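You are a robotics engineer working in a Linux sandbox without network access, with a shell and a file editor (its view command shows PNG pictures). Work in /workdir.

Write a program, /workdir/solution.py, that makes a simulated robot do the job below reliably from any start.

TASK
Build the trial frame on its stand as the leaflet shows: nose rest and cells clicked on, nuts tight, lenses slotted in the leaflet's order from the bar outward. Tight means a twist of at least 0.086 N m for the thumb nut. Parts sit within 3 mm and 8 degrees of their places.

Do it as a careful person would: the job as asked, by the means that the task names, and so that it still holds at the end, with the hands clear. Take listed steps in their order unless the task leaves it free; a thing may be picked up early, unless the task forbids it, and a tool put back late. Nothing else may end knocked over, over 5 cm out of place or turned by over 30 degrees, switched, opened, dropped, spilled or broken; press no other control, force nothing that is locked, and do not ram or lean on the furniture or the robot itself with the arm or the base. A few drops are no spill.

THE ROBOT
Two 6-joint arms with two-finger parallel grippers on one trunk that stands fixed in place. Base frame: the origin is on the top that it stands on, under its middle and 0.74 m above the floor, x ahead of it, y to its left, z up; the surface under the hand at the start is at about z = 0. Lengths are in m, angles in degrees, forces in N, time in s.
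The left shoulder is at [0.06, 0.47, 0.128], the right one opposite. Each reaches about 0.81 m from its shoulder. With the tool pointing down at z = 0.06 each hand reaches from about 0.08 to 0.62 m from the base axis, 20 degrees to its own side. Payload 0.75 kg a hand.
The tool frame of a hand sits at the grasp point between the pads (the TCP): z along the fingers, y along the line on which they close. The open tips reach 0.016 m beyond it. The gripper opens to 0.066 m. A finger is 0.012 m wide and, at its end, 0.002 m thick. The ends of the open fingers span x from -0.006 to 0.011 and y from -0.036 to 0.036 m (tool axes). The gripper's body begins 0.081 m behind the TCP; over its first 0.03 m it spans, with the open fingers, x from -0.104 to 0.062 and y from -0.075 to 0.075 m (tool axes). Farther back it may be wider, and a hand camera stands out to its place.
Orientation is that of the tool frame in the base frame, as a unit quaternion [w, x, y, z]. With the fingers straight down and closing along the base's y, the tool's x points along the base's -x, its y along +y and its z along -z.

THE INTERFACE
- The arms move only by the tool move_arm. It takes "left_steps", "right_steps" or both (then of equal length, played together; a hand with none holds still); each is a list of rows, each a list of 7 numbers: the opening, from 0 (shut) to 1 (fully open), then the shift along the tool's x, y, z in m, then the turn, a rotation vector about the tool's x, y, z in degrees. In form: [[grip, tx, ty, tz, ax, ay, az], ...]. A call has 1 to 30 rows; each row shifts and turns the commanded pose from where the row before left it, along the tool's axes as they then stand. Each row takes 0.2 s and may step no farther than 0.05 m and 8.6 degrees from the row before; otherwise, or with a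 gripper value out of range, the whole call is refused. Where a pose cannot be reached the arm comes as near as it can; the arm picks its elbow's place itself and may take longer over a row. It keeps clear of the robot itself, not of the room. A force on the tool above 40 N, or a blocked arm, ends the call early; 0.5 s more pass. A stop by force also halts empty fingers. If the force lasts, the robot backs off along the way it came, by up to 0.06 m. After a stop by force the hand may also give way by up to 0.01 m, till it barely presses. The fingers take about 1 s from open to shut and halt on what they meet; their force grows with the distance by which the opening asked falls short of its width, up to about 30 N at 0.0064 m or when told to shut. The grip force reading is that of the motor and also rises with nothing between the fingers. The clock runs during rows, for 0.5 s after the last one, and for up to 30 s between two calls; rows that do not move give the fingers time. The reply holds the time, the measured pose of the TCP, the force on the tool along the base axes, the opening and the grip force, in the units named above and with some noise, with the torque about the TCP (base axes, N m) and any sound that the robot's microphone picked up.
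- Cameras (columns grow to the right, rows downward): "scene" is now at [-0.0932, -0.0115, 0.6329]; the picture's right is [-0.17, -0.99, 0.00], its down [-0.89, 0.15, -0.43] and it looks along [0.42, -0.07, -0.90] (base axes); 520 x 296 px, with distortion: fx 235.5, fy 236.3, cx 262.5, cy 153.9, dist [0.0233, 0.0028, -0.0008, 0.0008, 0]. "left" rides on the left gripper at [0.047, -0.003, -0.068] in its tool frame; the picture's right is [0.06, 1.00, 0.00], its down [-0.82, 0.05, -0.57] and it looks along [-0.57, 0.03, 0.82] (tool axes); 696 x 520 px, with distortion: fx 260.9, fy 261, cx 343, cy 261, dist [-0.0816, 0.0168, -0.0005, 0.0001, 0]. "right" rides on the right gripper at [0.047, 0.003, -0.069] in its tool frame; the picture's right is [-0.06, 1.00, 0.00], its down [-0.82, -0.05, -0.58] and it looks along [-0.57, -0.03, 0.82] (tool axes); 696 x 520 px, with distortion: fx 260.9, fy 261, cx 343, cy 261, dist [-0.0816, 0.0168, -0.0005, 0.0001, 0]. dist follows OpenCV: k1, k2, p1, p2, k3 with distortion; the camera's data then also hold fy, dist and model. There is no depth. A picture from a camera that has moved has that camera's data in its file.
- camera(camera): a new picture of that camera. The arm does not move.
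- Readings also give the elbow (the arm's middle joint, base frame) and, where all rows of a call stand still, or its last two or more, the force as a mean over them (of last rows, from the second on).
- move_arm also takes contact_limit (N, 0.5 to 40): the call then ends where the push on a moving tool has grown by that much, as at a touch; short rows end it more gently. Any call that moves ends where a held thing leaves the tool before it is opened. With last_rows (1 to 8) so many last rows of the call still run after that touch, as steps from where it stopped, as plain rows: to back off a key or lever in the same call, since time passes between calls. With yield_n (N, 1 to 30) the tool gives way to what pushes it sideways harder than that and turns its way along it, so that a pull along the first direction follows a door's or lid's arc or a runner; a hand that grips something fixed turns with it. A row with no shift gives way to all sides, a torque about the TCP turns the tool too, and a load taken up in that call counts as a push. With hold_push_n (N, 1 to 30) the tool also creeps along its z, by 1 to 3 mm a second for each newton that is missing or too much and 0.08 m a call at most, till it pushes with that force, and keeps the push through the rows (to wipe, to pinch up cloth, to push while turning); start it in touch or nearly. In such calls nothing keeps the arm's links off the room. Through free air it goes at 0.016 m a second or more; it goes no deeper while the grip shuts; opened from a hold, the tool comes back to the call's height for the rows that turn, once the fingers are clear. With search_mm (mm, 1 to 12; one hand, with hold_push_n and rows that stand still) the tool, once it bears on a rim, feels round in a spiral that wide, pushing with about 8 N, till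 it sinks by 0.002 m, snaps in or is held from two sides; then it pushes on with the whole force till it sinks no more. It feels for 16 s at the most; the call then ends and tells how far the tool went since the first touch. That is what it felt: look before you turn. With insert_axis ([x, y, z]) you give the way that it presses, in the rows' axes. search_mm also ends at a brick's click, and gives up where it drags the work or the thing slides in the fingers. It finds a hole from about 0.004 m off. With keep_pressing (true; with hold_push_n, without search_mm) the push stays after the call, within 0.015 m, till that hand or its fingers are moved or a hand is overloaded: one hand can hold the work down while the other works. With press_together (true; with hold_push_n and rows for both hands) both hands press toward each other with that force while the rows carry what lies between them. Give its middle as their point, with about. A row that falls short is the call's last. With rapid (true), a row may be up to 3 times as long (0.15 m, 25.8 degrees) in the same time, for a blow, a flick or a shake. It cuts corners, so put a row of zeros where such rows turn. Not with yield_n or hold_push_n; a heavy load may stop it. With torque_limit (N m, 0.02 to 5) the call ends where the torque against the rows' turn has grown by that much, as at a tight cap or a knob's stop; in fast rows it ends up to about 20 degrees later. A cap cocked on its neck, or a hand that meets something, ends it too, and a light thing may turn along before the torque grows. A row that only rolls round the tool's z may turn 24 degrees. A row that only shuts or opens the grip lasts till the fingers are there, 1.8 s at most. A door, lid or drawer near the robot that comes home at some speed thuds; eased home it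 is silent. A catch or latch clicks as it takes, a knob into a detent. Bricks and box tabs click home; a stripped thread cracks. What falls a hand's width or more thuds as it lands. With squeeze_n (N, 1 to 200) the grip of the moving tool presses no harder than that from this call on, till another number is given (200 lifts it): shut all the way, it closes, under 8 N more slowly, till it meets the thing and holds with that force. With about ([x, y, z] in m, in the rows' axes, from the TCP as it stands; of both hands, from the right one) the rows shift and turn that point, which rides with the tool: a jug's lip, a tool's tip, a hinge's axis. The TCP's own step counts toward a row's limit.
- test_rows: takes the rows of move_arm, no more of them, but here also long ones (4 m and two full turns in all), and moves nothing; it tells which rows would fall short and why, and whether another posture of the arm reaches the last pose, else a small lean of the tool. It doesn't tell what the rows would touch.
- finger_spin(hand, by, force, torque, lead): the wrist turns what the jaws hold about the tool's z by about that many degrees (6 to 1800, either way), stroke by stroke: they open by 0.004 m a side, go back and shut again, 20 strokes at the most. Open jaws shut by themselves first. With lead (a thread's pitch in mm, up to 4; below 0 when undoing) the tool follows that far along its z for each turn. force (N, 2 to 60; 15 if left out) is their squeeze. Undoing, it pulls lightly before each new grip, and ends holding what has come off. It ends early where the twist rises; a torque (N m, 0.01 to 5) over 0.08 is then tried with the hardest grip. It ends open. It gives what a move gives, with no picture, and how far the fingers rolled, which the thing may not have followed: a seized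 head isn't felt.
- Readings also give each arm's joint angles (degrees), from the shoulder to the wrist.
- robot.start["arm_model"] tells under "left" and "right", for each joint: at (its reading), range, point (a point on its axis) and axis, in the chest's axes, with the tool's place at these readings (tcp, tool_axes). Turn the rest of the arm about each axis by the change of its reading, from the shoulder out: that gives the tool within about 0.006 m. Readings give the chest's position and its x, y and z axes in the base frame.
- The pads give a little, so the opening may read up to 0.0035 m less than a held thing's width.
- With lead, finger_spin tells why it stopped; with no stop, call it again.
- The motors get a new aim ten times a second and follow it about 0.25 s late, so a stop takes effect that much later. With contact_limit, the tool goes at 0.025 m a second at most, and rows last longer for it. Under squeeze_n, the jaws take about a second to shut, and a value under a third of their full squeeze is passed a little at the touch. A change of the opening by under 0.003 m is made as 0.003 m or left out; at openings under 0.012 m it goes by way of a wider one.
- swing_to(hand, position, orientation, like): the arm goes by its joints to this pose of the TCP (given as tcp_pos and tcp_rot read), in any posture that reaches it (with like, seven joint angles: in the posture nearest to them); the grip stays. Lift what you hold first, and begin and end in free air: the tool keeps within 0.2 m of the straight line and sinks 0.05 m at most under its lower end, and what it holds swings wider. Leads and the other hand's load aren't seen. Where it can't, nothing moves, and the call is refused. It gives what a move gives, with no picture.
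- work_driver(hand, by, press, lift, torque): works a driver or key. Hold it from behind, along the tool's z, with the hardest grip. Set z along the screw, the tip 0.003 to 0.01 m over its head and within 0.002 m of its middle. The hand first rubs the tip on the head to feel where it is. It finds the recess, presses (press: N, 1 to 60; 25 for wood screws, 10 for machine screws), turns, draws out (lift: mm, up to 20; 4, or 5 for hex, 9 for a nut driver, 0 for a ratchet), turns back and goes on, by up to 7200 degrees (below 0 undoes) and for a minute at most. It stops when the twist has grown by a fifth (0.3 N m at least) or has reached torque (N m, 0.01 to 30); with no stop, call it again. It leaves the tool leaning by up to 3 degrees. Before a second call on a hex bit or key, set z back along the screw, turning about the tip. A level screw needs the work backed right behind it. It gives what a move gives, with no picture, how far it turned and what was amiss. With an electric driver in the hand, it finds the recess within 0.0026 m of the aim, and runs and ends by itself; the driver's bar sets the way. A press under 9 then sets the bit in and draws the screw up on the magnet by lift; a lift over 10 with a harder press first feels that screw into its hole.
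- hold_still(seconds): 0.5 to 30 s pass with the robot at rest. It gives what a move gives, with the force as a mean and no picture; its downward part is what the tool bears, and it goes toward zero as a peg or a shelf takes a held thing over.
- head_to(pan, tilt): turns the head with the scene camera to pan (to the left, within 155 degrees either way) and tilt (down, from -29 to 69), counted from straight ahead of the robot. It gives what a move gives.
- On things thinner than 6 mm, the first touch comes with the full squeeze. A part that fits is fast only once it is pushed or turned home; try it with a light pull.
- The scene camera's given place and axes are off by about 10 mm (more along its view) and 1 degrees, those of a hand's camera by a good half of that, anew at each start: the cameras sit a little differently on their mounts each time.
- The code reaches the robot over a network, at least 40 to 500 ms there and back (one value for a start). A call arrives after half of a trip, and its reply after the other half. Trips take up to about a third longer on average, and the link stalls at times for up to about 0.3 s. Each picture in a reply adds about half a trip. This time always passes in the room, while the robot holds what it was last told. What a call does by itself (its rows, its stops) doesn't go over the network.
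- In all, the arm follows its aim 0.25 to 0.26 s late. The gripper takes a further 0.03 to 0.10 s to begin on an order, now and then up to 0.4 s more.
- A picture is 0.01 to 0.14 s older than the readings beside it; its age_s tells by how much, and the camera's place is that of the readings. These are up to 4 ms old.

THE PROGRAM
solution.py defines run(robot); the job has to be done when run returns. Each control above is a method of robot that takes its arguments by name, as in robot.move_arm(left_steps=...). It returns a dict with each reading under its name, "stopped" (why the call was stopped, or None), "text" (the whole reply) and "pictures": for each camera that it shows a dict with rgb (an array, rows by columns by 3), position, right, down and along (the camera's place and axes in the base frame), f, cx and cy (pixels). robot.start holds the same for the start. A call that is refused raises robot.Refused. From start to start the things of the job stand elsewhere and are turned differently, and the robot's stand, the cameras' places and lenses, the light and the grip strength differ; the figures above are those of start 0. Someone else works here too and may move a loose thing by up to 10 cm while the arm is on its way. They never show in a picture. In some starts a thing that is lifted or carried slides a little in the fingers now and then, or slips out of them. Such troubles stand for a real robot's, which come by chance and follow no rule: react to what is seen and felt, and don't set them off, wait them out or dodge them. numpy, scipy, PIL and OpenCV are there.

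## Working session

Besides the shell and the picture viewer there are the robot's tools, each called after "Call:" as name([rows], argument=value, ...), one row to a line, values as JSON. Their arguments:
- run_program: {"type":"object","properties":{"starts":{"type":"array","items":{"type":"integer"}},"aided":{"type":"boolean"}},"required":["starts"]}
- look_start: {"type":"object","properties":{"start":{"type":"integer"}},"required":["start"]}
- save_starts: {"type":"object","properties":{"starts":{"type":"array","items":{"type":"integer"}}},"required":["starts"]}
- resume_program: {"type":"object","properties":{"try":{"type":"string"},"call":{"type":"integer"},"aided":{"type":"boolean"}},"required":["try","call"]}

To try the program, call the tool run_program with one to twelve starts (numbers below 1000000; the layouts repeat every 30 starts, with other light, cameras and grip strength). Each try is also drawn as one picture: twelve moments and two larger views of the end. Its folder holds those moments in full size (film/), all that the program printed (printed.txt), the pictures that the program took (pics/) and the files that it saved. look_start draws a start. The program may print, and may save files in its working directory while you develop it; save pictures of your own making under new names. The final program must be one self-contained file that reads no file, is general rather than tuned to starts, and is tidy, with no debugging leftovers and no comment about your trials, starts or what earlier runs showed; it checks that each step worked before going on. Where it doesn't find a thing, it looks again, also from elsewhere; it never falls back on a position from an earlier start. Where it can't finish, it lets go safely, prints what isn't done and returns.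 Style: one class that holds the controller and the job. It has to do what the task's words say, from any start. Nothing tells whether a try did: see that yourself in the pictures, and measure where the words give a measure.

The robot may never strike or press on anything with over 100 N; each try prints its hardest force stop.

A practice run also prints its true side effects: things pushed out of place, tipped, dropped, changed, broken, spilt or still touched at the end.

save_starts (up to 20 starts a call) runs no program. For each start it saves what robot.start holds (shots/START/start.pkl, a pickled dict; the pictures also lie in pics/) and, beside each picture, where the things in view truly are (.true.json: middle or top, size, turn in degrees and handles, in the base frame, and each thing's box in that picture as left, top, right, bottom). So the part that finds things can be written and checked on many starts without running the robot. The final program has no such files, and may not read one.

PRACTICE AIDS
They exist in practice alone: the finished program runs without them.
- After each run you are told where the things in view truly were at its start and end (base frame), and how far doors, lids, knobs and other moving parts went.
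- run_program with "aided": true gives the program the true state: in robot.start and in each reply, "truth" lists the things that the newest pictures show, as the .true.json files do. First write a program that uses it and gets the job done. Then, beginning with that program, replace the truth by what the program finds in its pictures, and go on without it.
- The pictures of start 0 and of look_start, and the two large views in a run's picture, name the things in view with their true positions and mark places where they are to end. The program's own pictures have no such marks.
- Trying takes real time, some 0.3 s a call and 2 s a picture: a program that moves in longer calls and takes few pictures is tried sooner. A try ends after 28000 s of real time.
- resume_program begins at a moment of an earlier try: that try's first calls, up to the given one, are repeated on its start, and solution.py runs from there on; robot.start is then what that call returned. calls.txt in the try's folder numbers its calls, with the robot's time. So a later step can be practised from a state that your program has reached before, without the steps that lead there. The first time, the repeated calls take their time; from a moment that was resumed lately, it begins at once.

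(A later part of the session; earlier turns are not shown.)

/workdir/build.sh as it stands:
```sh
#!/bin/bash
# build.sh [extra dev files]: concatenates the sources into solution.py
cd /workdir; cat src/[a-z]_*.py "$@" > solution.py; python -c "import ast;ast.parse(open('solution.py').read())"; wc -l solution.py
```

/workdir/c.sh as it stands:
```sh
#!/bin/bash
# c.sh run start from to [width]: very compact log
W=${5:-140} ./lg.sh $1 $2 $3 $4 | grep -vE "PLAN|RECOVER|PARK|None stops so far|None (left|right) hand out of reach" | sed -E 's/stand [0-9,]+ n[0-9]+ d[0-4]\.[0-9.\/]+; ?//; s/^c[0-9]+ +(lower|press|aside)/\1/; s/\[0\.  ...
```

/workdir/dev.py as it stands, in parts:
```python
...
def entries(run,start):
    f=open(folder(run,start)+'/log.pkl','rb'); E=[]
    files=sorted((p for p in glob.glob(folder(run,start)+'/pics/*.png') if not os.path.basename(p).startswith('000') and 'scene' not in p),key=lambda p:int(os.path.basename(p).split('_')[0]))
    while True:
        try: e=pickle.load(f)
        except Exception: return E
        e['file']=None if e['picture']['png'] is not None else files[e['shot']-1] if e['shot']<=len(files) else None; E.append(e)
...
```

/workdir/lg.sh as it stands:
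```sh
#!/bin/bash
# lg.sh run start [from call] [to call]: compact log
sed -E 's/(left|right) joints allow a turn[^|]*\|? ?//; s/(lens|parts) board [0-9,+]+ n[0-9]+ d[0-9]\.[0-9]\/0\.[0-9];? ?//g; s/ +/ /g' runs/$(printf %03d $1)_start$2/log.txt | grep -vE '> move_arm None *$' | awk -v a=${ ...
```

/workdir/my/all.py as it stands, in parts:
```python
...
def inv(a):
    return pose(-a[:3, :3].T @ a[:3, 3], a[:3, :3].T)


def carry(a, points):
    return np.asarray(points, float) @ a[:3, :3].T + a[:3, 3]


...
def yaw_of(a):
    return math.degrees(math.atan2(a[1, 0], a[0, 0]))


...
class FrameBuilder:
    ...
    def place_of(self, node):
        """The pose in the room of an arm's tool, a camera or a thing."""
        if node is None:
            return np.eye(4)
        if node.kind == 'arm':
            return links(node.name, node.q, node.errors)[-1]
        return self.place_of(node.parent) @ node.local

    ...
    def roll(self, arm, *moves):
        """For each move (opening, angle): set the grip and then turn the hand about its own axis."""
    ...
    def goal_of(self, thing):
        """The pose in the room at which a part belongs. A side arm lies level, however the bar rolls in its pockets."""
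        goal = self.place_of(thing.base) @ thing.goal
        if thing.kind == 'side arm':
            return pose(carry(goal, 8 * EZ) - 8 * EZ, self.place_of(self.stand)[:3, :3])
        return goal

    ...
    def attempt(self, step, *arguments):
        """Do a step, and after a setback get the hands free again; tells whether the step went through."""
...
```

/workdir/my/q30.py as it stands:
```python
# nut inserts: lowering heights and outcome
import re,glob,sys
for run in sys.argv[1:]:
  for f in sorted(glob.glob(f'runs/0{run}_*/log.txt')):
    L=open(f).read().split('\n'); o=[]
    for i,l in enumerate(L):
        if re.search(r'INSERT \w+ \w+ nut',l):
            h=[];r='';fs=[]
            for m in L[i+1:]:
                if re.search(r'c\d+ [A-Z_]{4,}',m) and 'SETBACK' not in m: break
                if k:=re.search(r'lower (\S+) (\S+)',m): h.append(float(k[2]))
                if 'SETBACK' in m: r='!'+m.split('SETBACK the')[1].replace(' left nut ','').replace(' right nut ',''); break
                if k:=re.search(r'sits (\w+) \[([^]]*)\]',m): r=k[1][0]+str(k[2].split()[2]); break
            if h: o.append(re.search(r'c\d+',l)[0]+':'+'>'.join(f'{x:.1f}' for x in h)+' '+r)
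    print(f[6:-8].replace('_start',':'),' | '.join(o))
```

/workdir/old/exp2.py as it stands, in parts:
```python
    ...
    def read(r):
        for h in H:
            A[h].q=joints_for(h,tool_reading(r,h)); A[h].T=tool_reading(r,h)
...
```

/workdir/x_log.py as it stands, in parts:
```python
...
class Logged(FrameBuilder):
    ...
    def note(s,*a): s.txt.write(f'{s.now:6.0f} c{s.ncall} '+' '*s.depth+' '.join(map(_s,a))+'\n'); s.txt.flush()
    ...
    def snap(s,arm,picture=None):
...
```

```bash
cd /workdir && ls runs/030_start89 | head -20; sed -n 405,432p runs/030_start89/calls.txt | cut -c1-220; cat src/d_arms.py
```

```text
calls.txt
film
film.png
log.pkl
log.txt
pics
printed.txt
solution.py
states
405 680.1 s camera
406 681.8 s move_arm
407 682.1 s camera
408 683.8 s move_arm
409 685.0 s move_arm
410 686.3 s move_arm
411 687.5 s move_arm
412 688.7 s move_arm
413 690.0 s move_arm
414 691.0 s move_arm
415 692.5 s move_arm
416 696.1 s move_arm
417 699.5 s move_arm
418 702.9 s move_arm
419 706.6 s move_arm
420 710.1 s move_arm
421 713.6 s move_arm
422 716.9 s move_arm
423 720.4 s move_arm
424 723.9 s move_arm
425 727.3 s move_arm
426 730.7 s move_arm
427 734.1 s move_arm
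428 737.6 s move_arm
429 740.9 s move_arm
430 744.3 s move_arm
431 747.0 s move_arm
432 748.8 s move_arm
# ---------------------------------------------------------------------------
# The arms: six joints each, and the errors by which they differ from their readings.
# ---------------------------------------------------------------------------

SIDE = {'left': 1, 'right': -1}
UPPER, BEND, FORE, TOOL = 305.94, 11.25, 299.87, 199.82
LOWEST = np.array([-172, -100, 27, -150, 12, -172])
HIGHEST = np.array([172, 68, 172, 150, 123, 172])
PARKED = np.array([10.0, -25, 105, 0, 88, 0])
# Newton metres by which each joint resists a turn of one degree.
STIFFNESS = np.array([1.1, 6.7, 5.7, 0.25, 0.94, 0.26])
# Spread of: joint offsets, sag of shoulder and elbow, the base's pose, link lengths, the tool's pose.
ERROR_SPREAD = np.array([1, 1.5, 1.5, 2.5, 2.5, 2.5, 0.5, 0.5, 9, 9, 5, 0.5, 0.5, 0.5, 1.5, 1.5,
                         0.7, 0.7, 0.7, 0.2, 0.2, 0.2])
EXACT = np.zeros(len(ERROR_SPREAD))


def turn_y(angle, p=(0, 0, 0)):
    c, s = math.cos(angle * RAD), math.sin(angle * RAD)
    return np.array([[c, 0, s, p[0]], [0, 1, 0, p[1]], [-s, 0, c, p[2]], [0, 0, 0, 1]])


def turn_z(angle, p=(0, 0, 0)):
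    c, s = math.cos(angle * RAD), math.sin(angle * RAD)
    return np.array([[c, -s, 0, p[0]], [s, c, 0, p[1]], [0, 0, 1, p[2]], [0, 0, 0, 1]])


def leverage(q):
    """How gravity loads the shoulder and the elbow."""
    fore = math.sin((q[1] + q[2]) * RAD)
    return np.array([math.sin((q[1] + BEND) * RAD) + 0.6 * fore, fore]) - (1.0, 0.9)


def arm_base(hand, errors):
    return pose(errors[8:11] + (60, 470 * SIDE[hand], 128), errors[11:14])


def links(hand, q, errors=EXACT):
    """Frames of the six joints and of the tool."""
    q = q + errors[:6]
    q[1:3] += errors[6:8] * leverage(q)
    side, frames = -SIDE[hand], [arm_base(hand, errors)]
    for step in (turn_z(side * q[0]), turn_y(q[1] + BEND), turn_y(q[2] - BEND, (0, 0, UPPER + errors[14])),
                 turn_z(side * q[3], (0, 0, FORE + errors[15])), turn_y(q[4]), turn_z(side * q[5]),
                 pose(errors[16:19] + (0, 0, TOOL), errors[19:22])):
        frames.append(frames[-1] @ step)
    return frames[1:]


def joints_for(hand, tool, errors=EXACT):
    """Joint readings that put the tool there; out of reach, the elbow comes out straight."""
    flange = inv(arm_base(hand, errors)) @ tool @ inv(pose(errors[16:19] + (0, 0, TOOL), errors[19:22]))
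    x, y, z = flange[:3, 3]
    upper, fore = UPPER + errors[14], FORE + errors[15]
    elbow = math.acos(min(1, max(-1, (x * x + y * y + z * z - upper ** 2 - fore ** 2) / (2 * upper * fore))))
    lift = math.atan2(math.hypot(x, y), z) - math.atan2(fore * math.sin(elbow), upper + fore * math.cos(elbow))
    heading = math.atan2(y, x)
    w = (turn_z(heading / RAD) @ turn_y((lift + elbow) / RAD)).T @ flange
    side = -SIDE[hand]
    q = np.array([side * heading, lift, elbow, side * math.atan2(w[1, 2], w[0, 2]),
                  math.acos(min(1, max(-1, w[2, 2]))), side * math.atan2(w[2, 1], -w[2, 0])]) / RAD
    q[1:3] += (-BEND, BEND)
    q[1:3] -= errors[6:8] * leverage(q)
    return q - errors[:6]


def slack(q):
    """How far the joints are from their nearest limit."""
    return min((q - LOWEST).min(), (HIGHEST - q).min())


def error_jacobian(hand, q, errors):
    """The tool's motion, in the room's frame, for each of the arm's errors."""
    frames = links(hand, q, errors)
    moves = [adjoint(f) for f in frames]
    axes = np.array([m[:, 4] if k in (1, 2, 4) else -SIDE[hand] * m[:, 5] for k, m in enumerate(moves[:6])]).T
    return np.c_[axes, axes[:, 1:3] * leverage(q), adjoint(pose(frames[0][:3, 3])),
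                 moves[1][:, 2], moves[2][:, 2], moves[6]]


def yielding(hand, q, point, force):
    """By how much the joints' aims have to lead them for a point of the tool to push with a force."""
    at = carry(links(hand, q)[-1], point)
    slope = (adjoint(pose(-at)) @ error_jacobian(hand, q, EXACT))[:3, :6]
    return force @ slope / (1000 * RAD) / STIFFNESS


def leaning(hand, tool, pivot, lean):
    """A pose of the tool turned about a point in the room, so that the fingers point away from the shoulder."""
    axis = unit(np.cross(pivot - arm_base(hand, EXACT)[:3, 3], EZ))
    return pose(pivot, lean * axis) @ pose(-pivot) @ tool


def tool_reading(reply, hand):
    w, x, y, z = reply[hand + '_tcp_rot']
    return pose(np.array(reply[hand + '_tcp_pos']) * 1000, Rotation.from_quat((x, y, z, w)).as_matrix())


def joint_reading(reply, hand):
    """The joints' angles, refined by the tool's pose, which is read more finely."""
    q = np.delete(reply[hand + '_joint angles'], 2)
    tool = links(hand, q)[-1]
    weight = np.array([1, 1, 1, 1.3, 1.3, 1.3])
    slope = (adjoint(pose(-tool[:3, 3])) @ error_jacobian(hand, q, EXACT)[:, :6]) * weight[:, None]
    miss = gap(tool_reading(reply, hand), tool) * weight
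    return q + np.linalg.solve(slope.T @ slope + np.eye(6), slope.T @ miss)


def camera_reading(picture):
    axes = np.array([picture['right'], picture['down'], picture['along']], float).T
    return pose(np.array(picture['position']) * 1000, Rotation.from_matrix(axes).as_matrix())


def drag(q, way):
    """By how much each joint's aim has to lead it, against gravity and against friction along its way."""
    load = leverage(q)[0]
    sag = np.array([0, -1.1 - 0.8 * load, -0.33, 0.5 * math.sin(q[3] * RAD) * math.sin(q[4] * RAD),
                    -0.3 * math.sin((q[1] + q[2] + q[4]) * RAD), 0])
    return sag + way * np.array([0.17, 0.95 + 0.3 * load, 0.48, 0.18, 0.25, 0.22])


def between(a, b, share):
    return nudge(a, gap(b, a) * share)


def pointing(direction, side):
    """Axes with z along a direction and x as nearly as may be toward a side."""
    z = unit(direction)
    y = unit(np.cross(z, side))
    return np.c_[np.cross(y, z), y, z]


FINGERS = finger_solids()
# For keeping clear of things: a finger as plain wedges, and the rail, wrist, bracket and camera of a hand.
FINGER = make_shape({'dark': [
    np.vstack([box((-2, 8.5), (0, 1.9), (16,)), box((-21.5, 19.5), (0, 22), (-35.5,))]),
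    box((-27, 27), (0, 26), (-81, -35.5))]})
PALM = make_shape({'dark': [
    box((-22, 22), (-75, 75), (-103, -81)), prism(circle(38, count=8), (-235, -101)),
    box((-104, -20), (-24, 24), (-135, -81)), box((20, 62), (-16, 16), (-110, -62))]})
FINGER_ROOT = box((-21, 19), (8, 26), (-85, -68))
FOREARM = make_shape({'dark': [box((-35, 35), (-40, 40), (-310, 30))]})
PALM_CLOUD = PALM.cloud[np.unique((PALM.cloud / 9).round(), axis=0, return_index=True)[1]]
FINGER_CLOUD = FINGER.cloud[np.unique((FINGER.cloud / 3).round(), axis=0, return_index=True)[1]]


def both_fingers(points, opening):
    points = points + (0, opening / 2, 0)
    return [points, points * (1, -1, 1)]


def hand_cloud(opening):
    return np.vstack([PALM_CLOUD, *both_fingers(FINGER_CLOUD, opening)])


def hand_hull(opening):
    return np.vstack([PALM.hull, *both_fingers(FINGER.hull, opening)])


def hand_clearance(points, narrow, wide, reach=6.0):
    """How far points (in the tool's frame) stay from a hand whose opening goes from narrow to wide.

    The palm is given 4 mm more room than the fingers.
    """
    if len(points) == 0:
        return reach
    folded, y = points.copy(), np.abs(points[:, 1])
    folded[:, 1] = np.minimum(y - narrow / 2, np.maximum(y - wide / 2, 1.0))
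    return -max(depth_in(FINGER, folded, reach).max(), depth_in(PALM, points, reach + 4).max() + 4)


# Balls (x, y, z, radius) that cover a hand, for keeping it from the other arm and the room.
HAND_BALLS = np.array([(2, 18, -5, 26), (2, -18, -5, 26), (0, 32, -50, 36), (0, -32, -50, 36), (0, 48, -92, 36),
                       (0, -48, -92, 36), (-72, 0, -108, 46), (42, 0, -86, 34), (0, 0, -125, 48), (0, 0, -190, 48)])
MAST_BALLS = np.linspace((0, 0, 30, 50), (-60, 0, 630, 50), 12)
# The middle of what a hand's camera sees beside the fingers, as a direction in the tool's frame.
SIGHT = np.array([-0.156, 0, 0.988])
DOWN = np.diag([-1.0, 1.0, -1.0])


def arm_balls(hand, q, errors):
    frames = links(hand, q, errors)
    shoulder, elbow, wrist = (frames[k][:3, 3] for k in (1, 2, 3))
    limbs = np.vstack([np.linspace(shoulder, elbow, 5), np.linspace(elbow, wrist, 7)[1:-1]])
    return np.vstack([np.c_[limbs, np.full(len(limbs), 50)],
                      np.c_[carry(frames[6], HAND_BALLS[:, :3]), HAND_BALLS[:, 3]]])


def ball_gap(a, b):
    return (np.linalg.norm(a[:, None, :3] - b[:, :3], axis=2) - a[:, 3:] - b[:, 3]).min()
```

```bash
cd /workdir && ls runs/030_start89/states | sort -n | tr '\n' ' '; ./c.sh 30 89 346 405 200 | cut -c1-330; cat > x_exp.py <<'E'
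RESUME='/workdir/runs/030_start89/states/372.pkl'
def experiment(B):
    nut=B.parts[6]; roll=B.roll; n=[0]
    def where(arm,tag):
        T=inv(B.goal_of(nut))@B.place_of(arm); p=carry(T,(0,0,16))
        B.note(tag,'axis',p,'lean',T[:2,2]*57.3,'head',float(yaw_of(T)),'op',float(arm.opening),arm.force)
    def shot(arm):
        v=B.snap(arm); tr={t['name']:t for t in B.truth}
        B.note('   truth',f'#{B.shot}',[(t['name'][:6],t['centre'],t['tilt']) for t in B.truth if t['name'] in('bridge bar','side arm','thumb nut') and t['centre'][2]>0.055])
    def r(arm,*moves):
        if len(moves)==3 and n[0]%5==1:
            roll(arm,(moves[0][0],0)); where(arm,' shut'); shot(arm)
            roll(arm,moves[0],moves[1]); where(arm,' turned'); shot(arm)
            roll(arm,moves[2]); where(arm,'stroke'); shot(arm)
        else:
            if len(moves)==1: where(arm,'before')
            roll(arm,*moves); where(arm,'stroke')
        n[0]+=1
    B.roll=r
    for _ in range(2): B.attempt(B.advance,nut)
E
./build.sh x_log.py x_exp.py
```

```text
21.pkl 36.pkl 55.pkl 62.pkl 77.pkl 104.pkl 123.pkl 137.pkl 157.pkl 171.pkl 187.pkl 216.pkl 234.pkl 249.pkl 284.pkl 300.pkl 320.pkl 326.pkl 346.pkl 372.pkl 403.pkl 432.pkl 520.pkl 526.pkl 540.pkl 559.pkl 590.pkl 620.pkl 669.pkl 683.pkl 709.pkl 725.pkl 745.pkl 760.pkl 786.pkl 802.pkl 821.pkl 835.pkl 852.pkl 867.pkl 982.pkl 989.pkl 992.pkl 1006.pkl 1023.pkl 1051.pkl 1058.pkl 1073.pkl 1076.pkl 1083.pkl c346 #72 L left nut 64,68 n61 d0.7/0.0
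c346 INSERT left left nut [ 0. 0. 0. 0. 0. 150.] 29.60
c348 #73 L left nut 43,48 n61 d0.2/0.1; bar 46,46 n271 d0.3/1.1
c350 #74 L left nut 43,46 n60 d0.1/0.0; bar 47,46 n182 d0.4/0.1
c356 #75 L left nut 37,42 n60 d0.1/0.0; bar 37,38 n159 d0.4/0.1
aside [3.5]; c363 #76 L left nut 45,51 n60 d0.0/0.0; bar 40,43 n109 d0.4/0.4
aside [0.4]; lower 8.58 8.26 [ 6.4 -10.8 1.6] [0.5 0.6]; lower 5.58 4.44 [ 5.9 -11.6 2.4] [ 0.5 0.1]; lower 2.58 4.16 [-2.2 3.2 5.1] [ 0.6 0.2]; lower -0.42 4.15 [-3.3 3.5 5.7] [ 0.6 0.2]; lower -3.42 3.90 [ 2. -4.3 16.2] [0.6 0.6]; c372 #77 L !bar 42,50 n128; left nut 40,50 n71 d4.2/6.5
c372 sits True [2. 2.2 1.1] 6.37 [1.]
c372 RUN_DOWN left nut
c374 #78 L bar 42,39 n188 d0.3/0.2; left nut 47,52 n78 d3.3/0.4
c376 #79 L bar 31,30 n145 d0.1/0.2; left nut 49,55 n78 d0.3/1.0
aside [0.8]; c403 #80 L bar 39,41 n71 d0.5/0.0; left nut 56,57 n76 d0.8/0.5
c403 sits True [ 0.5 -0.3 2.9] 0.50 [2.9]
c403 RUN_DOWN left nut
c405 #81 L bar 35,39 n151 d0.6/0.4; left nut 50,50 n76 d0.6/1.2
2617 solution.py
```

Call:
resume_program(try="030_start89", call=372, aided=true)

```text
start 89: the program ran to its end; ended at 780 s after 99 calls; force stops 0; side effects: none; picture: runs/031_start89/film.png
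truly, at the start (base frame, m): trial frame stand middle [0.256, -0.023, 0.041], turned 174.0 degrees; bridge bar middle [0.383, -0.25, 0.032], turned -79.0 degrees; side arm middle [0.334, 0.29, 0.033], turned -90.0 degrees; side arm middle [0.334, 0.252, 0.033], turned -90.0 degrees; minus sphere lens middle [0.314, -0.261, 0.038], turned -79.0 degrees; plus sphere lens middle [0.243, -0.212, 0.038], turned -79.0 degrees; minus cylinder lens middle [0.266, -0.333, 0.038], turned -79.0 degrees; plus cylinder lens middle [0.302, -0.2, 0.038], turned -79.0 degrees; filter lens middle [0.255, -0.272, 0.038], turned -79.0 degrees; prism lens middle [0.325, -0.322, 0.038], turned -79.0 degrees; nose rest middle [0.263, 0.172, 0.016], turned 159.0 degrees; lens cell middle [0.402, 0.155, 0.042], turned -90.0 degrees; thumb nut middle [0.414, 0.222, 0.014], turned -116.0 degrees; lens cell middle [0.336, 0.155, 0.042], turned -90.0 degrees; thumb nut middle [0.393, 0.091, 0.006], turned 72.0 degrees; trial lens board middle [0.322, -0.262, 0.012], turned -79.0 degrees
truly, at the end (base frame, m): trial frame stand middle [0.256, -0.023, 0.041], turned 174.0 degrees; bridge bar middle [0.259, 0.007, 0.076], turned 174.0 degrees; side arm middle [0.322, -0.064, 0.067], turned 174.0 degrees; side arm middle [0.183, -0.049, 0.067], turned 174.0 degrees; minus sphere lens middle [0.313, -0.261, 0.038], turned -79.0 degrees; plus sphere lens middle [0.243, -0.212, 0.038], turned -79.0 degrees; minus cylinder lens middle [0.266, -0.333, 0.038], turned -79.0 degrees; plus cylinder lens middle [0.301, -0.2, 0.038], turned -79.0 degrees; filter lens middle [0.254, -0.273, 0.038], turned -79.0 degrees; prism lens middle [0.325, -0.322, 0.038], turned -79.0 degrees; nose rest middle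 [0.258, 0.001, 0.062], turned 174.0 degrees; lens cell middle [0.228, 0.022, 0.048], turned 174.0 degrees; thumb nut middle [0.328, -0.001, 0.086], turned 32.0 degrees; lens cell middle [0.292, 0.015, 0.048], turned 174.0 degrees; thumb nut middle [0.393, 0.091, 0.006], turned 72.0 degrees; trial frame leaflet middle [0.554, 0.041, 0.133], turned -91.0 degrees
```

```bash
cd /workdir && cut -c1-230 runs/031_start89/log.txt | sed -E 's/ +/ /g; s/, 0\.0/,.0/g; s/\[0\./[./g'
```

```text
 597 c0 RUN_DOWN left nut
 601 c2 #1 L stand 61,61 n524 d0.4/0.2; lens board 61,62 n698 d1.0/0.1; parts board 60,60 n548 d0.6/0.1; bar 42,40 n154 d0.5/0.7; left nut 51,52 n77 d3.5/0.5
 603 c4 #2 L stand 62,63 n543 d0.1/0.0; lens board 65,65 n599 d0.2/0.0; parts board 58,59 n471 d0.1/0.1; bar 41,35 n156 d0.2/0.2; left nut 47,48 n80 d0.3/0.8
 610 c9 aside [.5]
 611 c10 lower 0.72 -1.80 [-5.1 8.5 -1.2] [ 0.2 -0.4 0. ]
 612 c11 before axis [ 0.8 -0.5 7.2] lean [.1 0.8] head -179.97 op 26.00 [.1 0.2 0. ]
 614 c12 stroke axis [ 0.3 -0.8 6.7] lean [-0.1 0.7] head -145.46 op 26.00 [-1.1 2. -1.6]
 616 c13 shut axis [ 1.1 -0.3 6.7] lean [.1 0.8] head -145.20 op 15.10 [ 1.2 -1.7 1.6]
 616 c14 truth #3 [[bridge,[.26,0.01,0.08],0],[side a,[.32,-0.06,0.07],0],[side a,[.18,-0.05,0.07],0],[thumb ,[.33,0.00,0.09],1]]
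 618 c15 turned axis [ 1. -0.6 6.7] lean [. 0.8] head 151.24 op 15.10 [-1.5 2.8 0.2]
 618 c16 truth #4 [[bridge,[.26,0.01,0.08],0],[side a,[.32,-0.06,0.07],0],[side a,[.18,-0.05,0.07],0],[thumb ,[.33,-0.00,0.09],0]]
 621 c17 stroke axis [ 1.2 -0.4 5.8] lean [. 0.8] head -145.43 op 23.10 [ 2.2 -4.4 0.9]
 621 c18 truth #5 [[bridge,[.26,0.01,0.08],0],[side a,[.32,-0.06,0.07],0],[side a,[.18,-0.05,0.07],0],[thumb ,[.33,-0.00,0.09],0]]
 624 c19 stroke axis [ 1.3 -0.4 5.7] lean [-0. 0.8] head -145.67 op 23.40 [ 3. -4.9 2.1]
 628 c20 stroke axis [ 1.3 -0.5 5.7] lean [-0. 0.8] head -145.44 op 24.20 [ 2.2 -4.1 0.9]
 631 c21 stroke axis [ 1.2 -0.4 5.4] lean [-0. 0.8] head -145.43 op 23.90 [ 1.5 -2.5 1.1]
 634 c22 stroke axis [ 1.4 -0.5 5.5] lean [. 0.8] head -145.55 op 23.40 [ 1.6 -3.4 0.8]
 636 c23 shut axis [ 1.4 -0.5 5.5] lean [. 0.8] head -144.85 op 15.10 [ 0.7 -0.5 -0.1]
 636 c24 truth #6 [[bridge,[.26,0.01,0.08],0],[side a,[.32,-0.06,0.07],0],[side a,[.18,-0.05,0.07],0],[thumb ,[.33,0.00,0.09],0]]
 639 c25 turned axis [ 1.5 -0.9 5.6] lean [. 0.7] head 151.41 op 15.10 [-0.8 1.3 -0.1]
 639 c26 truth #7 [[bridge,[.26,0.01,0.08],0],[side a,[.32,-0.06,0.07],0],[side a,[.18,-0.05,0.07],0],[thumb ,[.33,0.00,0.09],0]]
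 641 c27 stroke axis [ 1.6 -0.6 5.6] lean [. 0.7] head -145.33 op 23.10 [ 1.2 -1.7 1.6]
 641 c28 truth #8 [[bridge,[.26,0.01,0.08],0],[side a,[.32,-0.06,0.07],0],[side a,[.18,-0.05,0.07],0],[thumb ,[.33,0.00,0.09],0]]
 645 c29 stroke axis [ 1.4 -0.6 6. ] lean [. 0.8] head -145.77 op 23.70 [ 1.2 -3.8 1.2]
 649 c30 stroke axis [ 1.6 -0.7 6.2] lean [. 0.7] head -145.22 op 23.90 [ 1.5 -3.3 0.6]
 652 c31 stroke axis [ 1.4 -1.2 6.1] lean [. 0.6] head -145.54 op 23.90 [-4.6 6.5 -2.9]
 656 c32 stroke axis [ 1.2 -0.6 6.5] lean [-0. 0.8] head -145.32 op 23.40 [ 0.8 -2.4 1.9]
 658 c33 shut axis [ 1. -0.2 6.5] lean [-0.1 0.9] head -144.95 op 15.10 [ 1.4 -3.2 2. ]
 658 c34 truth #9 [[bridge,[.26,0.01,0.08],0],[side a,[.32,-0.06,0.07],0],[side a,[.18,-0.05,0.07],0],[thumb ,[.33,0.00,0.09],0]]
 660 c35 turned axis [ 1.2 -0.2 6.4] lean [-0. 0.9] head 151.35 op 15.10 [.7 0.1 0.4]
 660 c36 truth #10 [[bridge,[.26,0.01,0.08],0],[side a,[.32,-0.06,0.07],0],[side a,[.18,-0.05,0.07],0],[thumb ,[.33,0.00,0.09],0]]
 663 c37 stroke axis [ 1.3 -0.5 6.5] lean [-0. 0.8] head -145.33 op 24.20 [ 1.6 -2.3 1. ]
 663 c38 truth #11 [[bridge,[.26,0.01,0.08],0],[side a,[.32,-0.06,0.07],0],[side a,[.18,-0.05,0.07],0],[thumb ,[.33,-0.00,0.09],0]]
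 667 c39 stroke axis [ 1.5 -0.3 6.4] lean [.1 0.9] head -145.76 op 23.40 [ 0.2 -1.4 -0.3]
 670 c40 stroke axis [ 1.4 -0.2 6.2] lean [-0. 0.9] head -145.78 op 23.90 [ 3.4 -4.9 1.9]
 674 c41 stroke axis [ 1.2 -0.1 7. ] lean [-0. 0.9] head -145.43 op 23.90 [ 2.2 -4.7 2.5]
 677 c42 stroke axis [ 1.3 -0.4 6.1] lean [-0. 0.8] head -145.43 op 23.40 [ 1.6 -3. 1.2]
 679 c43 shut axis [ 1.2 -0.6 6. ] lean [-0. 0.8] head -144.84 op 15.10 [ 1.8 -2.9 1.9]
 679 c44 truth #12 [[bridge,[.26,0.01,0.08],0],[side a,[.32,-0.06,0.07],0],[side a,[.18,-0.05,0.07],0],[thumb ,[.33,0.00,0.09],0]]
 681 c45 turned axis [ 1.3 -0.5 6. ] lean [-0.1 0.8] head 151.34 op 15.10 [.2 1.9 0.2]
 681 c46 truth #13 [[bridge,[.26,0.01,0.08],0],[side a,[.32,-0.06,0.07],0],[side a,[.18,-0.05,0.07],0],[thumb ,[.33,0.00,0.09],0]]
 683 c47 stroke axis [ 1.3 -0.5 6.6] lean [-0. 0.8] head -145.44 op 23.10 [ 2.9 -4.5 1.6]
 683 c48 truth #14 [[bridge,[.26,0.01,0.08],0],[side a,[.32,-0.06,0.07],0],[side a,[.18,-0.05,0.07],0],[thumb ,[.33,0.00,0.09],0]]
 687 c49 stroke axis [ 1.2 -0.1 7. ] lean [-0.1 0.9] head -145.63 op 23.70 [ 1.5 -4.7 3. ]
 691 c52 #15 L stand 70,70 n531 d0.5/0.0; lens board 71,71 n279 d0.3/0.1; parts board 63,66 n277 d0.8/0.1; bar 34,38 n72 d0.6/0.4; left nut 55,57 n76 d1.3/0.8
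 691 c52 sits True [ 0.6 -0.4 3. ] 0.65 [3.]
 691 c52 RUN_DOWN left nut
 696 c54 #16 L stand 62,62 n528 d0.3/0.1; lens board 64,65 n608 d0.7/0.1; parts board 58,59 n529 d0.2/0.1; bar 37,38 n148 d0.1/0.3; left nut 49,49 n74 d0.3/0.6
 698 c56 #17 L stand 60,60 n535 d0.5/0.1; lens board 64,65 n570 d0.8/0.1; parts board 56,57 n480 d0.3/0.1; bar 35,28 n150 d0.4/0.3; left nut 53,54 n77 d0.5/0.7
 705 c61 aside [.8]
 706 c62 lower 2.20 3.40 [-5. 9.7 -2. ] [.1 0.5 0. ]
 707 c63 lower -0.80 -1.59 [ 6. -10.3 1.6] [-0.2 -0.3 0. ]
 708 c64 before axis [ 0.8 -0. 5.1] lean [.2 0.5] head -179.96 op 26.50 [ 0.1 0.6 -1.6]
 710 c65 stroke axis [1. 0.2 5.5] lean [.2 0.6] head -145.67 op 26.50 [ 1. -1.5 -1. ]
 713 c66 stroke axis [.9 0.1 5.8] lean [.2 0.6] head -145.78 op 23.40 [ 0.9 -1.9 -0.6]
 717 c67 stroke axis [.8 0.2 6.2] lean [.2 0.7] head -145.69 op 24.20 [ 3.5 -3.7 0.3]
 719 c68 shut axis [.8 0.1 6.2] lean [.2 0.7] head -145.05 op 14.80 [ 1.4 -5.3 0.1]
 719 c69 truth #18 [[bridge,[.26,0.01,0.08],0],[side a,[.32,-0.06,0.07],0],[side a,[.18,-0.05,0.07],0],[thumb ,[.33,-0.00,0.09],0]]
 721 c70 turned axis [ 0.7 -0.1 6.4] lean [.1 0.7] head 152.22 op 14.80 [ 2.1 -3.2 0.4]
 721 c71 truth #19 [[bridge,[.26,0.01,0.08],0],[side a,[.32,-0.06,0.07],0],[side a,[.18,-0.05,0.07],0],[thumb ,[.33,-0.00,0.09],0]]
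 724 c72 stroke axis [ 0.7 -0.3 6.9] lean [.2 0.7] head -145.65 op 23.90 [ 2.4 -5. 1.1]
 724 c73 truth #20 [[bridge,[.26,0.01,0.08],0],[side a,[.32,-0.06,0.07],0],[side a,[.18,-0.05,0.07],0],[thumb ,[.33,-0.00,0.09],0]]
 727 c74 stroke axis [.5 0. 6.9] lean [.1 0.9] head -145.76 op 23.40 [ 3.2 -6. 0.5]
 731 c75 stroke axis [ 0.5 -0.1 7.2] lean [.1 0.9] head -145.62 op 24.20 [ 4. -6.7 2. ]
 734 c76 stroke axis [ 1.2 -0.6 8.3] lean [.2 0.7] head -145.66 op 23.70 [-2.6 6.4 -2.2]
 738 c77 stroke axis [ 0.6 -0.2 8.4] lean [. 0.8] head -145.77 op 23.40 [-1.8 2.7 -1. ]
 739 c78 shut axis [ 1. -0.6 9.1] lean [.2 0.8] head -145.13 op 15.10 [-3.5 6.7 -0.5]
 739 c79 truth #21 [[bridge,[.26,0.01,0.08],0],[side a,[.32,-0.06,0.07],0],[side a,[.18,-0.05,0.07],0],[thumb ,[.33,0.00,0.09],0]]
 742 c80 turned axis [ 0.6 -0.3 8.7] lean [. 0.8] head 152.43 op 15.10 [-2.9 4.4 0.4]
 742 c81 truth #22 [[bridge,[.26,0.01,0.08],0],[side a,[.32,-0.06,0.07],0],[side a,[.18,-0.05,0.07],0],[thumb ,[.33,-0.00,0.09],0]]
 744 c82 stroke axis [ 0.8 -0.3 9. ] lean [.1 0.8] head -145.66 op 24.20 [-3.2 6.3 -2.4]
 744 c83 truth #23 [[bridge,[.26,0.01,0.08],0],[side a,[.32,-0.06,0.07],0],[side a,[.18,-0.05,0.07],0],[thumb ,[.33,-0.00,0.09],0]]
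 748 c84 stroke axis [ 0.8 -0.3 8.6] lean [.1 0.9] head -145.62 op 23.90 [ 0.6 -0.6 0. ]
 752 c85 stroke axis [ 0.5 -0.1 7.4] lean [-0. 0.9] head -145.21 op 23.40 [ 3.9 -6.1 2.1]
 755 c86 stroke axis [ 0.4 -0.2 8.5] lean [. 0.9] head -145.28 op 24.20 [ 2.5 -4.5 0.3]
 759 c87 stroke axis [ 0.9 -0.2 10. ] lean [. 0.9] head -145.63 op 23.70 [-1.5 2.5 -1. ]
 760 c88 shut axis [ 1. -0.4 10.3] lean [.1 0.9] head -145.04 op 14.80 [-2.4 5.5 0.2]
 760 c89 truth #24 [[bridge,[.26,0.01,0.08],0],[side a,[.32,-0.06,0.07],0],[side a,[.18,-0.05,0.07],0],[thumb ,[.33,0.00,0.09],0]]
 763 c90 turned axis [.6 0.2 9.8] lean [-0.1 1. ] head 152.21 op 14.30 [ 4.9 -7.5 6.3]
 763 c91 truth #25 [[bridge,[.26,0.01,0.08],1],[side a,[.32,-0.06,0.07],0],[side a,[.18,-0.05,0.07],0],[thumb ,[.33,-0.00,0.09],1]]
 765 c92 stroke axis [.5 0. 9.9] lean [-0.1 1. ] head -145.44 op 24.20 [-1.7 3.7 -1.6]
 765 c93 truth #26 [[bridge,[.26,0.01,0.08],0],[side a,[.32,-0.06,0.07],0],[side a,[.18,-0.05,0.07],0],[thumb ,[.33,-0.00,0.09],0]]
 769 c94 stroke axis [ 0.6 -0.1 10.4] lean [-0.2 0.9] head -145.52 op 24.20 [-0.7 1.2 0.2]
 773 c95 stroke axis [ 0.8 -0.4 10.7] lean [-0.1 0.9] head -145.64 op 23.70 [-2.5 5. -2.6]
 776 c96 stroke axis [ 0.9 -0.1 11. ] lean [-0.1 0.9] head -145.86 op 23.40 [-2.8 4.2 -1.2]
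 779 c99 #27 L stand 69,69 n532 d0.3/0.1; lens board 70,70 n282 d0.3/0.1; parts board 65,68 n275 d0.7/0.1; !bar 30,39 n75; left nut 54,55 n75 d0.9/1.0
 779 c99 sits True [ 0.4 -0. 1.2] 0.92 [1.2]
 779 c99 END
```

```bash
cd /workdir; ./c.sh 30 61 338 366 200 | cut -c1-420; K=nut,arm,bar python tr.py 30 61 60 80 | cut -c1-200; ./c.sh 30 61 590 640 200 | cut -c1-200;  python - <<'E'
exec(open('dev.py').read())
E=entries(30,61)
for e in E:
    if 112<=e['shot']<=135: print(e['shot'],[(t['centre'],t['tilt'],t['yaw']) for t in e['truth'] if 'nut' in t['name'] and t['centre'][2]!=0.086])
E
python my/q30.py 30 | cut -c1-200
```

```text
aside [0.7]; lower -0.98 -0.57 [-1.7 3. 0.8] [0.4 0.1]; c344 opening 14.00
c346 #76 L left nut 39,40 n50 d0.6/0.0
c346 INSERT left left nut [ 0. 0. 0. 0. 0. 150.] 29.60
c348 #77 L left nut 28,38 n51 d3.9/1.0; !bar 27,30 n43
c350 #78 L left nut 42,42 n51 d0.5/0.5; bar 37,30 n34 d0.4/1.8
c356 #79 L left nut 44,43 n51 d0.2/0.4; !bar 24,29 n17
aside [0.1]; lower 8.47 13.50 [ 0.3 -2.7 2.4] [-0.4 0.9]; lower 5.47 9.07 [ 2.8 -7.1 0.4] [-0. 0.]; lower 2.47 3.37 [1.3 0.1 1.8] [ 0.4 -0.6]; lower -0.53 2.88 [ 1.3 -2.6 12.9] [0.8 0.7]; c362 > move_arm None heard: thud
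c364 #80 L bar 36,40 n50 d0.2/0.9; !left nut 2,3 n60
c364 sits False [0. 0. 4.2] 0.00 [4.2]
c364 EXAMINE left nut
#60 c268 [insert] bar(0,-32,76 y0 t7)
#61 c270 [insert] armL(-71,32,96 y0 t1)
#62 c276 [insert] armL(-69,32,80 y-1 t1)
#63 c286 [check_fit] bar(-1,-31,76 y0 t0) armL(-69,32,67 y0 t0)
#68 c304 [insert] armR(69,33,94 y-1 t1)
#69 c310 [insert] armR(70,32,83 y-1 t0)
#70 c320 [check_fit] armR(70,33,67 y0 t0)
#79 c356 [insert] nutL(-71,-32,104 y-50 t3)
#80 c364 [check_fit] nutL(-77,-88,6 y51 t180)
c594 twists 32 -3 -1 2 -0 2 3 1 0 2 4 3 1 2 1 3 1 1 5 1 6 -3 -2 -6 3 1 4 7 9 10 8 14 15 [-0.9 0.7 0.4]
c597 #115 L bar 44,48 n191 d0.6/0.7; left nut 57,58 n68 d1.2/1.0
c597 sits True [-0.1 0.4 -0.6] 0.79 [-0.6]
c597 EXAMINE right nut
c599 #116 L stand 65,65 n457 d0.7/0.1
c601 #117 L 
c603 #118 L !lens board 45,22+3 n154; 
c603 best right nut 1 0.36 [208.6 170.7 9.5] up [ 0. -0. -1.]
c603 best right nut 24 0.34 [208.8 170.7 9.5] up [ 0. 0. -1.]
c603 PICK left right nut grasp[0. 0. 5.]z[0. 0.3 1. ]y[-1. 0.] [ 0. 0. 0. 0. 0. 30.] 39.60
c605 #119 L right nut 33,33 n64 d0.5/0.2
c607 #120 L !right nut 28,34 n102
c607 SETBACK the right nut does not show
c608 EXAMINE right nut
c610 #121 L !lens board 49 n75; 
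c612 #122 L !lens board 41,30+3 n136; stand 69,70 n257 d0.7/0.1
c614 #123 L stand 60,60 n219 d0.8/0.1
c614 best right nut 1 0.40 [209.1 171.1 9.2] up [-0. -0. -1.]
c614 best right nut 24 0.41 [208.8 171.3 8.9] up [ 0. -0. -1.]
c614 PICK left right nut grasp[0. 0. 5.]z[0. 0. 1.]y[1. 0.] [ 0. 0. 0. 0. 0. 150.] 39.60
c616 #124 L right nut 32,32 n72 d1.0/0.2
c618 #125 L right nut 34,34 n106 d0.3/0.2
aside [0.8]; lower -0.33 -0.24 [ 1.2 -1.7 1.4] [ 0.1 -0.4]; c626 opening 14.00
c628 #126 L right nut 31,36 n90 d0.4/0.0
c628 HAND_OVER right nut grasp[0. 0. 8.5]z[-0.5 0. -0.9]y[0. 1.] [230. 5.8 181.6 79.8 -80.9 62.3]
c630 #127 L right nut 22,21 n91 d0.5/0.0
c632 #128 R !right nut 24,22 n43
c634 SETBACK the right nut does not show
c634 REVIEW_LOAD left
c637 #129 L right nut 27,31 n90 d0.3/0.0
c637 HAND_OVER right nut grasp[0. 0. 8.5]z[ 0.5 0. -0.9]y[ 0. -1.] [230. 5.8 181.6 79.8 80.9 -62.3]
c638 > move_arm stopped in row 7 (left hand): the held thing left the tool; the commanded pose is now the measured one heard: thud | stopped in row 7 (left hand): the held thing left the tool; the com
c638 SETBACK the left arm was stopped: stopped in row 7 (left hand): the held thing left the tool; the commanded pose is now the measured one
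c638 LOSE right nut
c638 FIND right nut
c638 SEARCH [right nut] [100.7 94.3] 130
112 [([0.21, 0.174, 0.007], 90, 89.0)]
113 [([0.21, 0.174, 0.007], 90, 89.0)]
114 [([0.21, 0.174, 0.007], 90, 89.0)]
115 [([0.21, 0.174, 0.007], 90, 89.0)]
116 [([0.21, 0.174, 0.007], 90, 89.0)]
117 [([0.21, 0.174, 0.007], 90, 89.0)]
118 [([0.21, 0.174, 0.007], 90, 89.0)]
119 [([0.21, 0.174, 0.007], 90, 89.0)]
120 [([0.21, 0.174, 0.007], 90, 89.0)]
121 [([0.21, 0.174, 0.007], 90, 89.0)]
122 [([0.21, 0.174, 0.007], 90, 89.0)]
123 [([0.21, 0.174, 0.007], 90, 89.0)]
124 [([0.21, 0.174, 0.007], 90, 89.0)]
125 [([0.21, 0.174, 0.007], 90, 89.0)]
126 [([0.211, 0.173, 0.033], 90, 89.0)]
127 [([0.225, 0.0, 0.18], 90, 92.0)]
128 [([0.226, 0.001, 0.178], 90, 91.0)]
129 [([0.159, 0.166, 0.11], 81, 146.0)]
130 [([0.111, 0.117, 0.006], 0, 103.0)]
131 [([0.111, 0.117, 0.006], 0, 103.0)]
132 [([0.111, 0.117, 0.006], 0, 103.0)]
133 [([0.111, 0.117, 0.006], 0, 103.0)]
134 [([0.111, 0.117, 0.006], 0, 103.0)]
135 [([0.111, 0.117, 0.006], 0, 103.0)]
30:61 c346:13.5>9.1>3.4>2.9 F4.2 | c442:6.9>4.7>4.5 T5.3 | c679:6.0>5.7>4.5>4.4 T1.5
30:62 c320:8.3>6.2>6.1>6.0>6.0 T5.2 | c477:5.4>6.0>3.9>4.0 T4.
30:63 c502:9.3>4.6>5.5>4.1>4.2 T4.6 | c783:5.4>5.0>4.6 T4.2
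30:64 c368:9.4>6.6>4.4>4.3 T1.4 | c522:8.1>6.0>5.4 T5.7
30:66 c380:10.3>6.0>5.5>5.1 T3.5 | c554:6.6>4.3>3.9 T4.7
30:69 c562:9.2>6.8>4.4>4.4>4.1 T5.7 | c731:8.2>6.1>5.5>5.3 T4.
30:79 c349:8.9>7.2>3.7>3.4 T3.8
30:85 c319:7.1>5.8>5.4>5.1 T5. | c469:7.5>5.2>5.3>5.3>5.1>5.0 T4.9
30:86 c400:9.2>4.6>4.4 T2.3 | c590:8.0>6.0>5.8>5.8>5.8 T4.4
30:87 c445:4.3>5.6>3.9>3.7 T4.3 | c630:8.1>5.2>4.8 T2.2
30:88 c335:11.3>11.3>4.3>3.9>3.8>4.2>3.6>4.3>3.9>4.2>1.8>-0.3>0.2>0.3>0.1 F4.2 | c715:7.5>4.7>4.7>4.7>4.6 T4.5
30:89 c346:8.3>4.4>4.2>4.2>3.9 T1.1 | c540:7.8>5.0>3.9>3.8 T4.3
```

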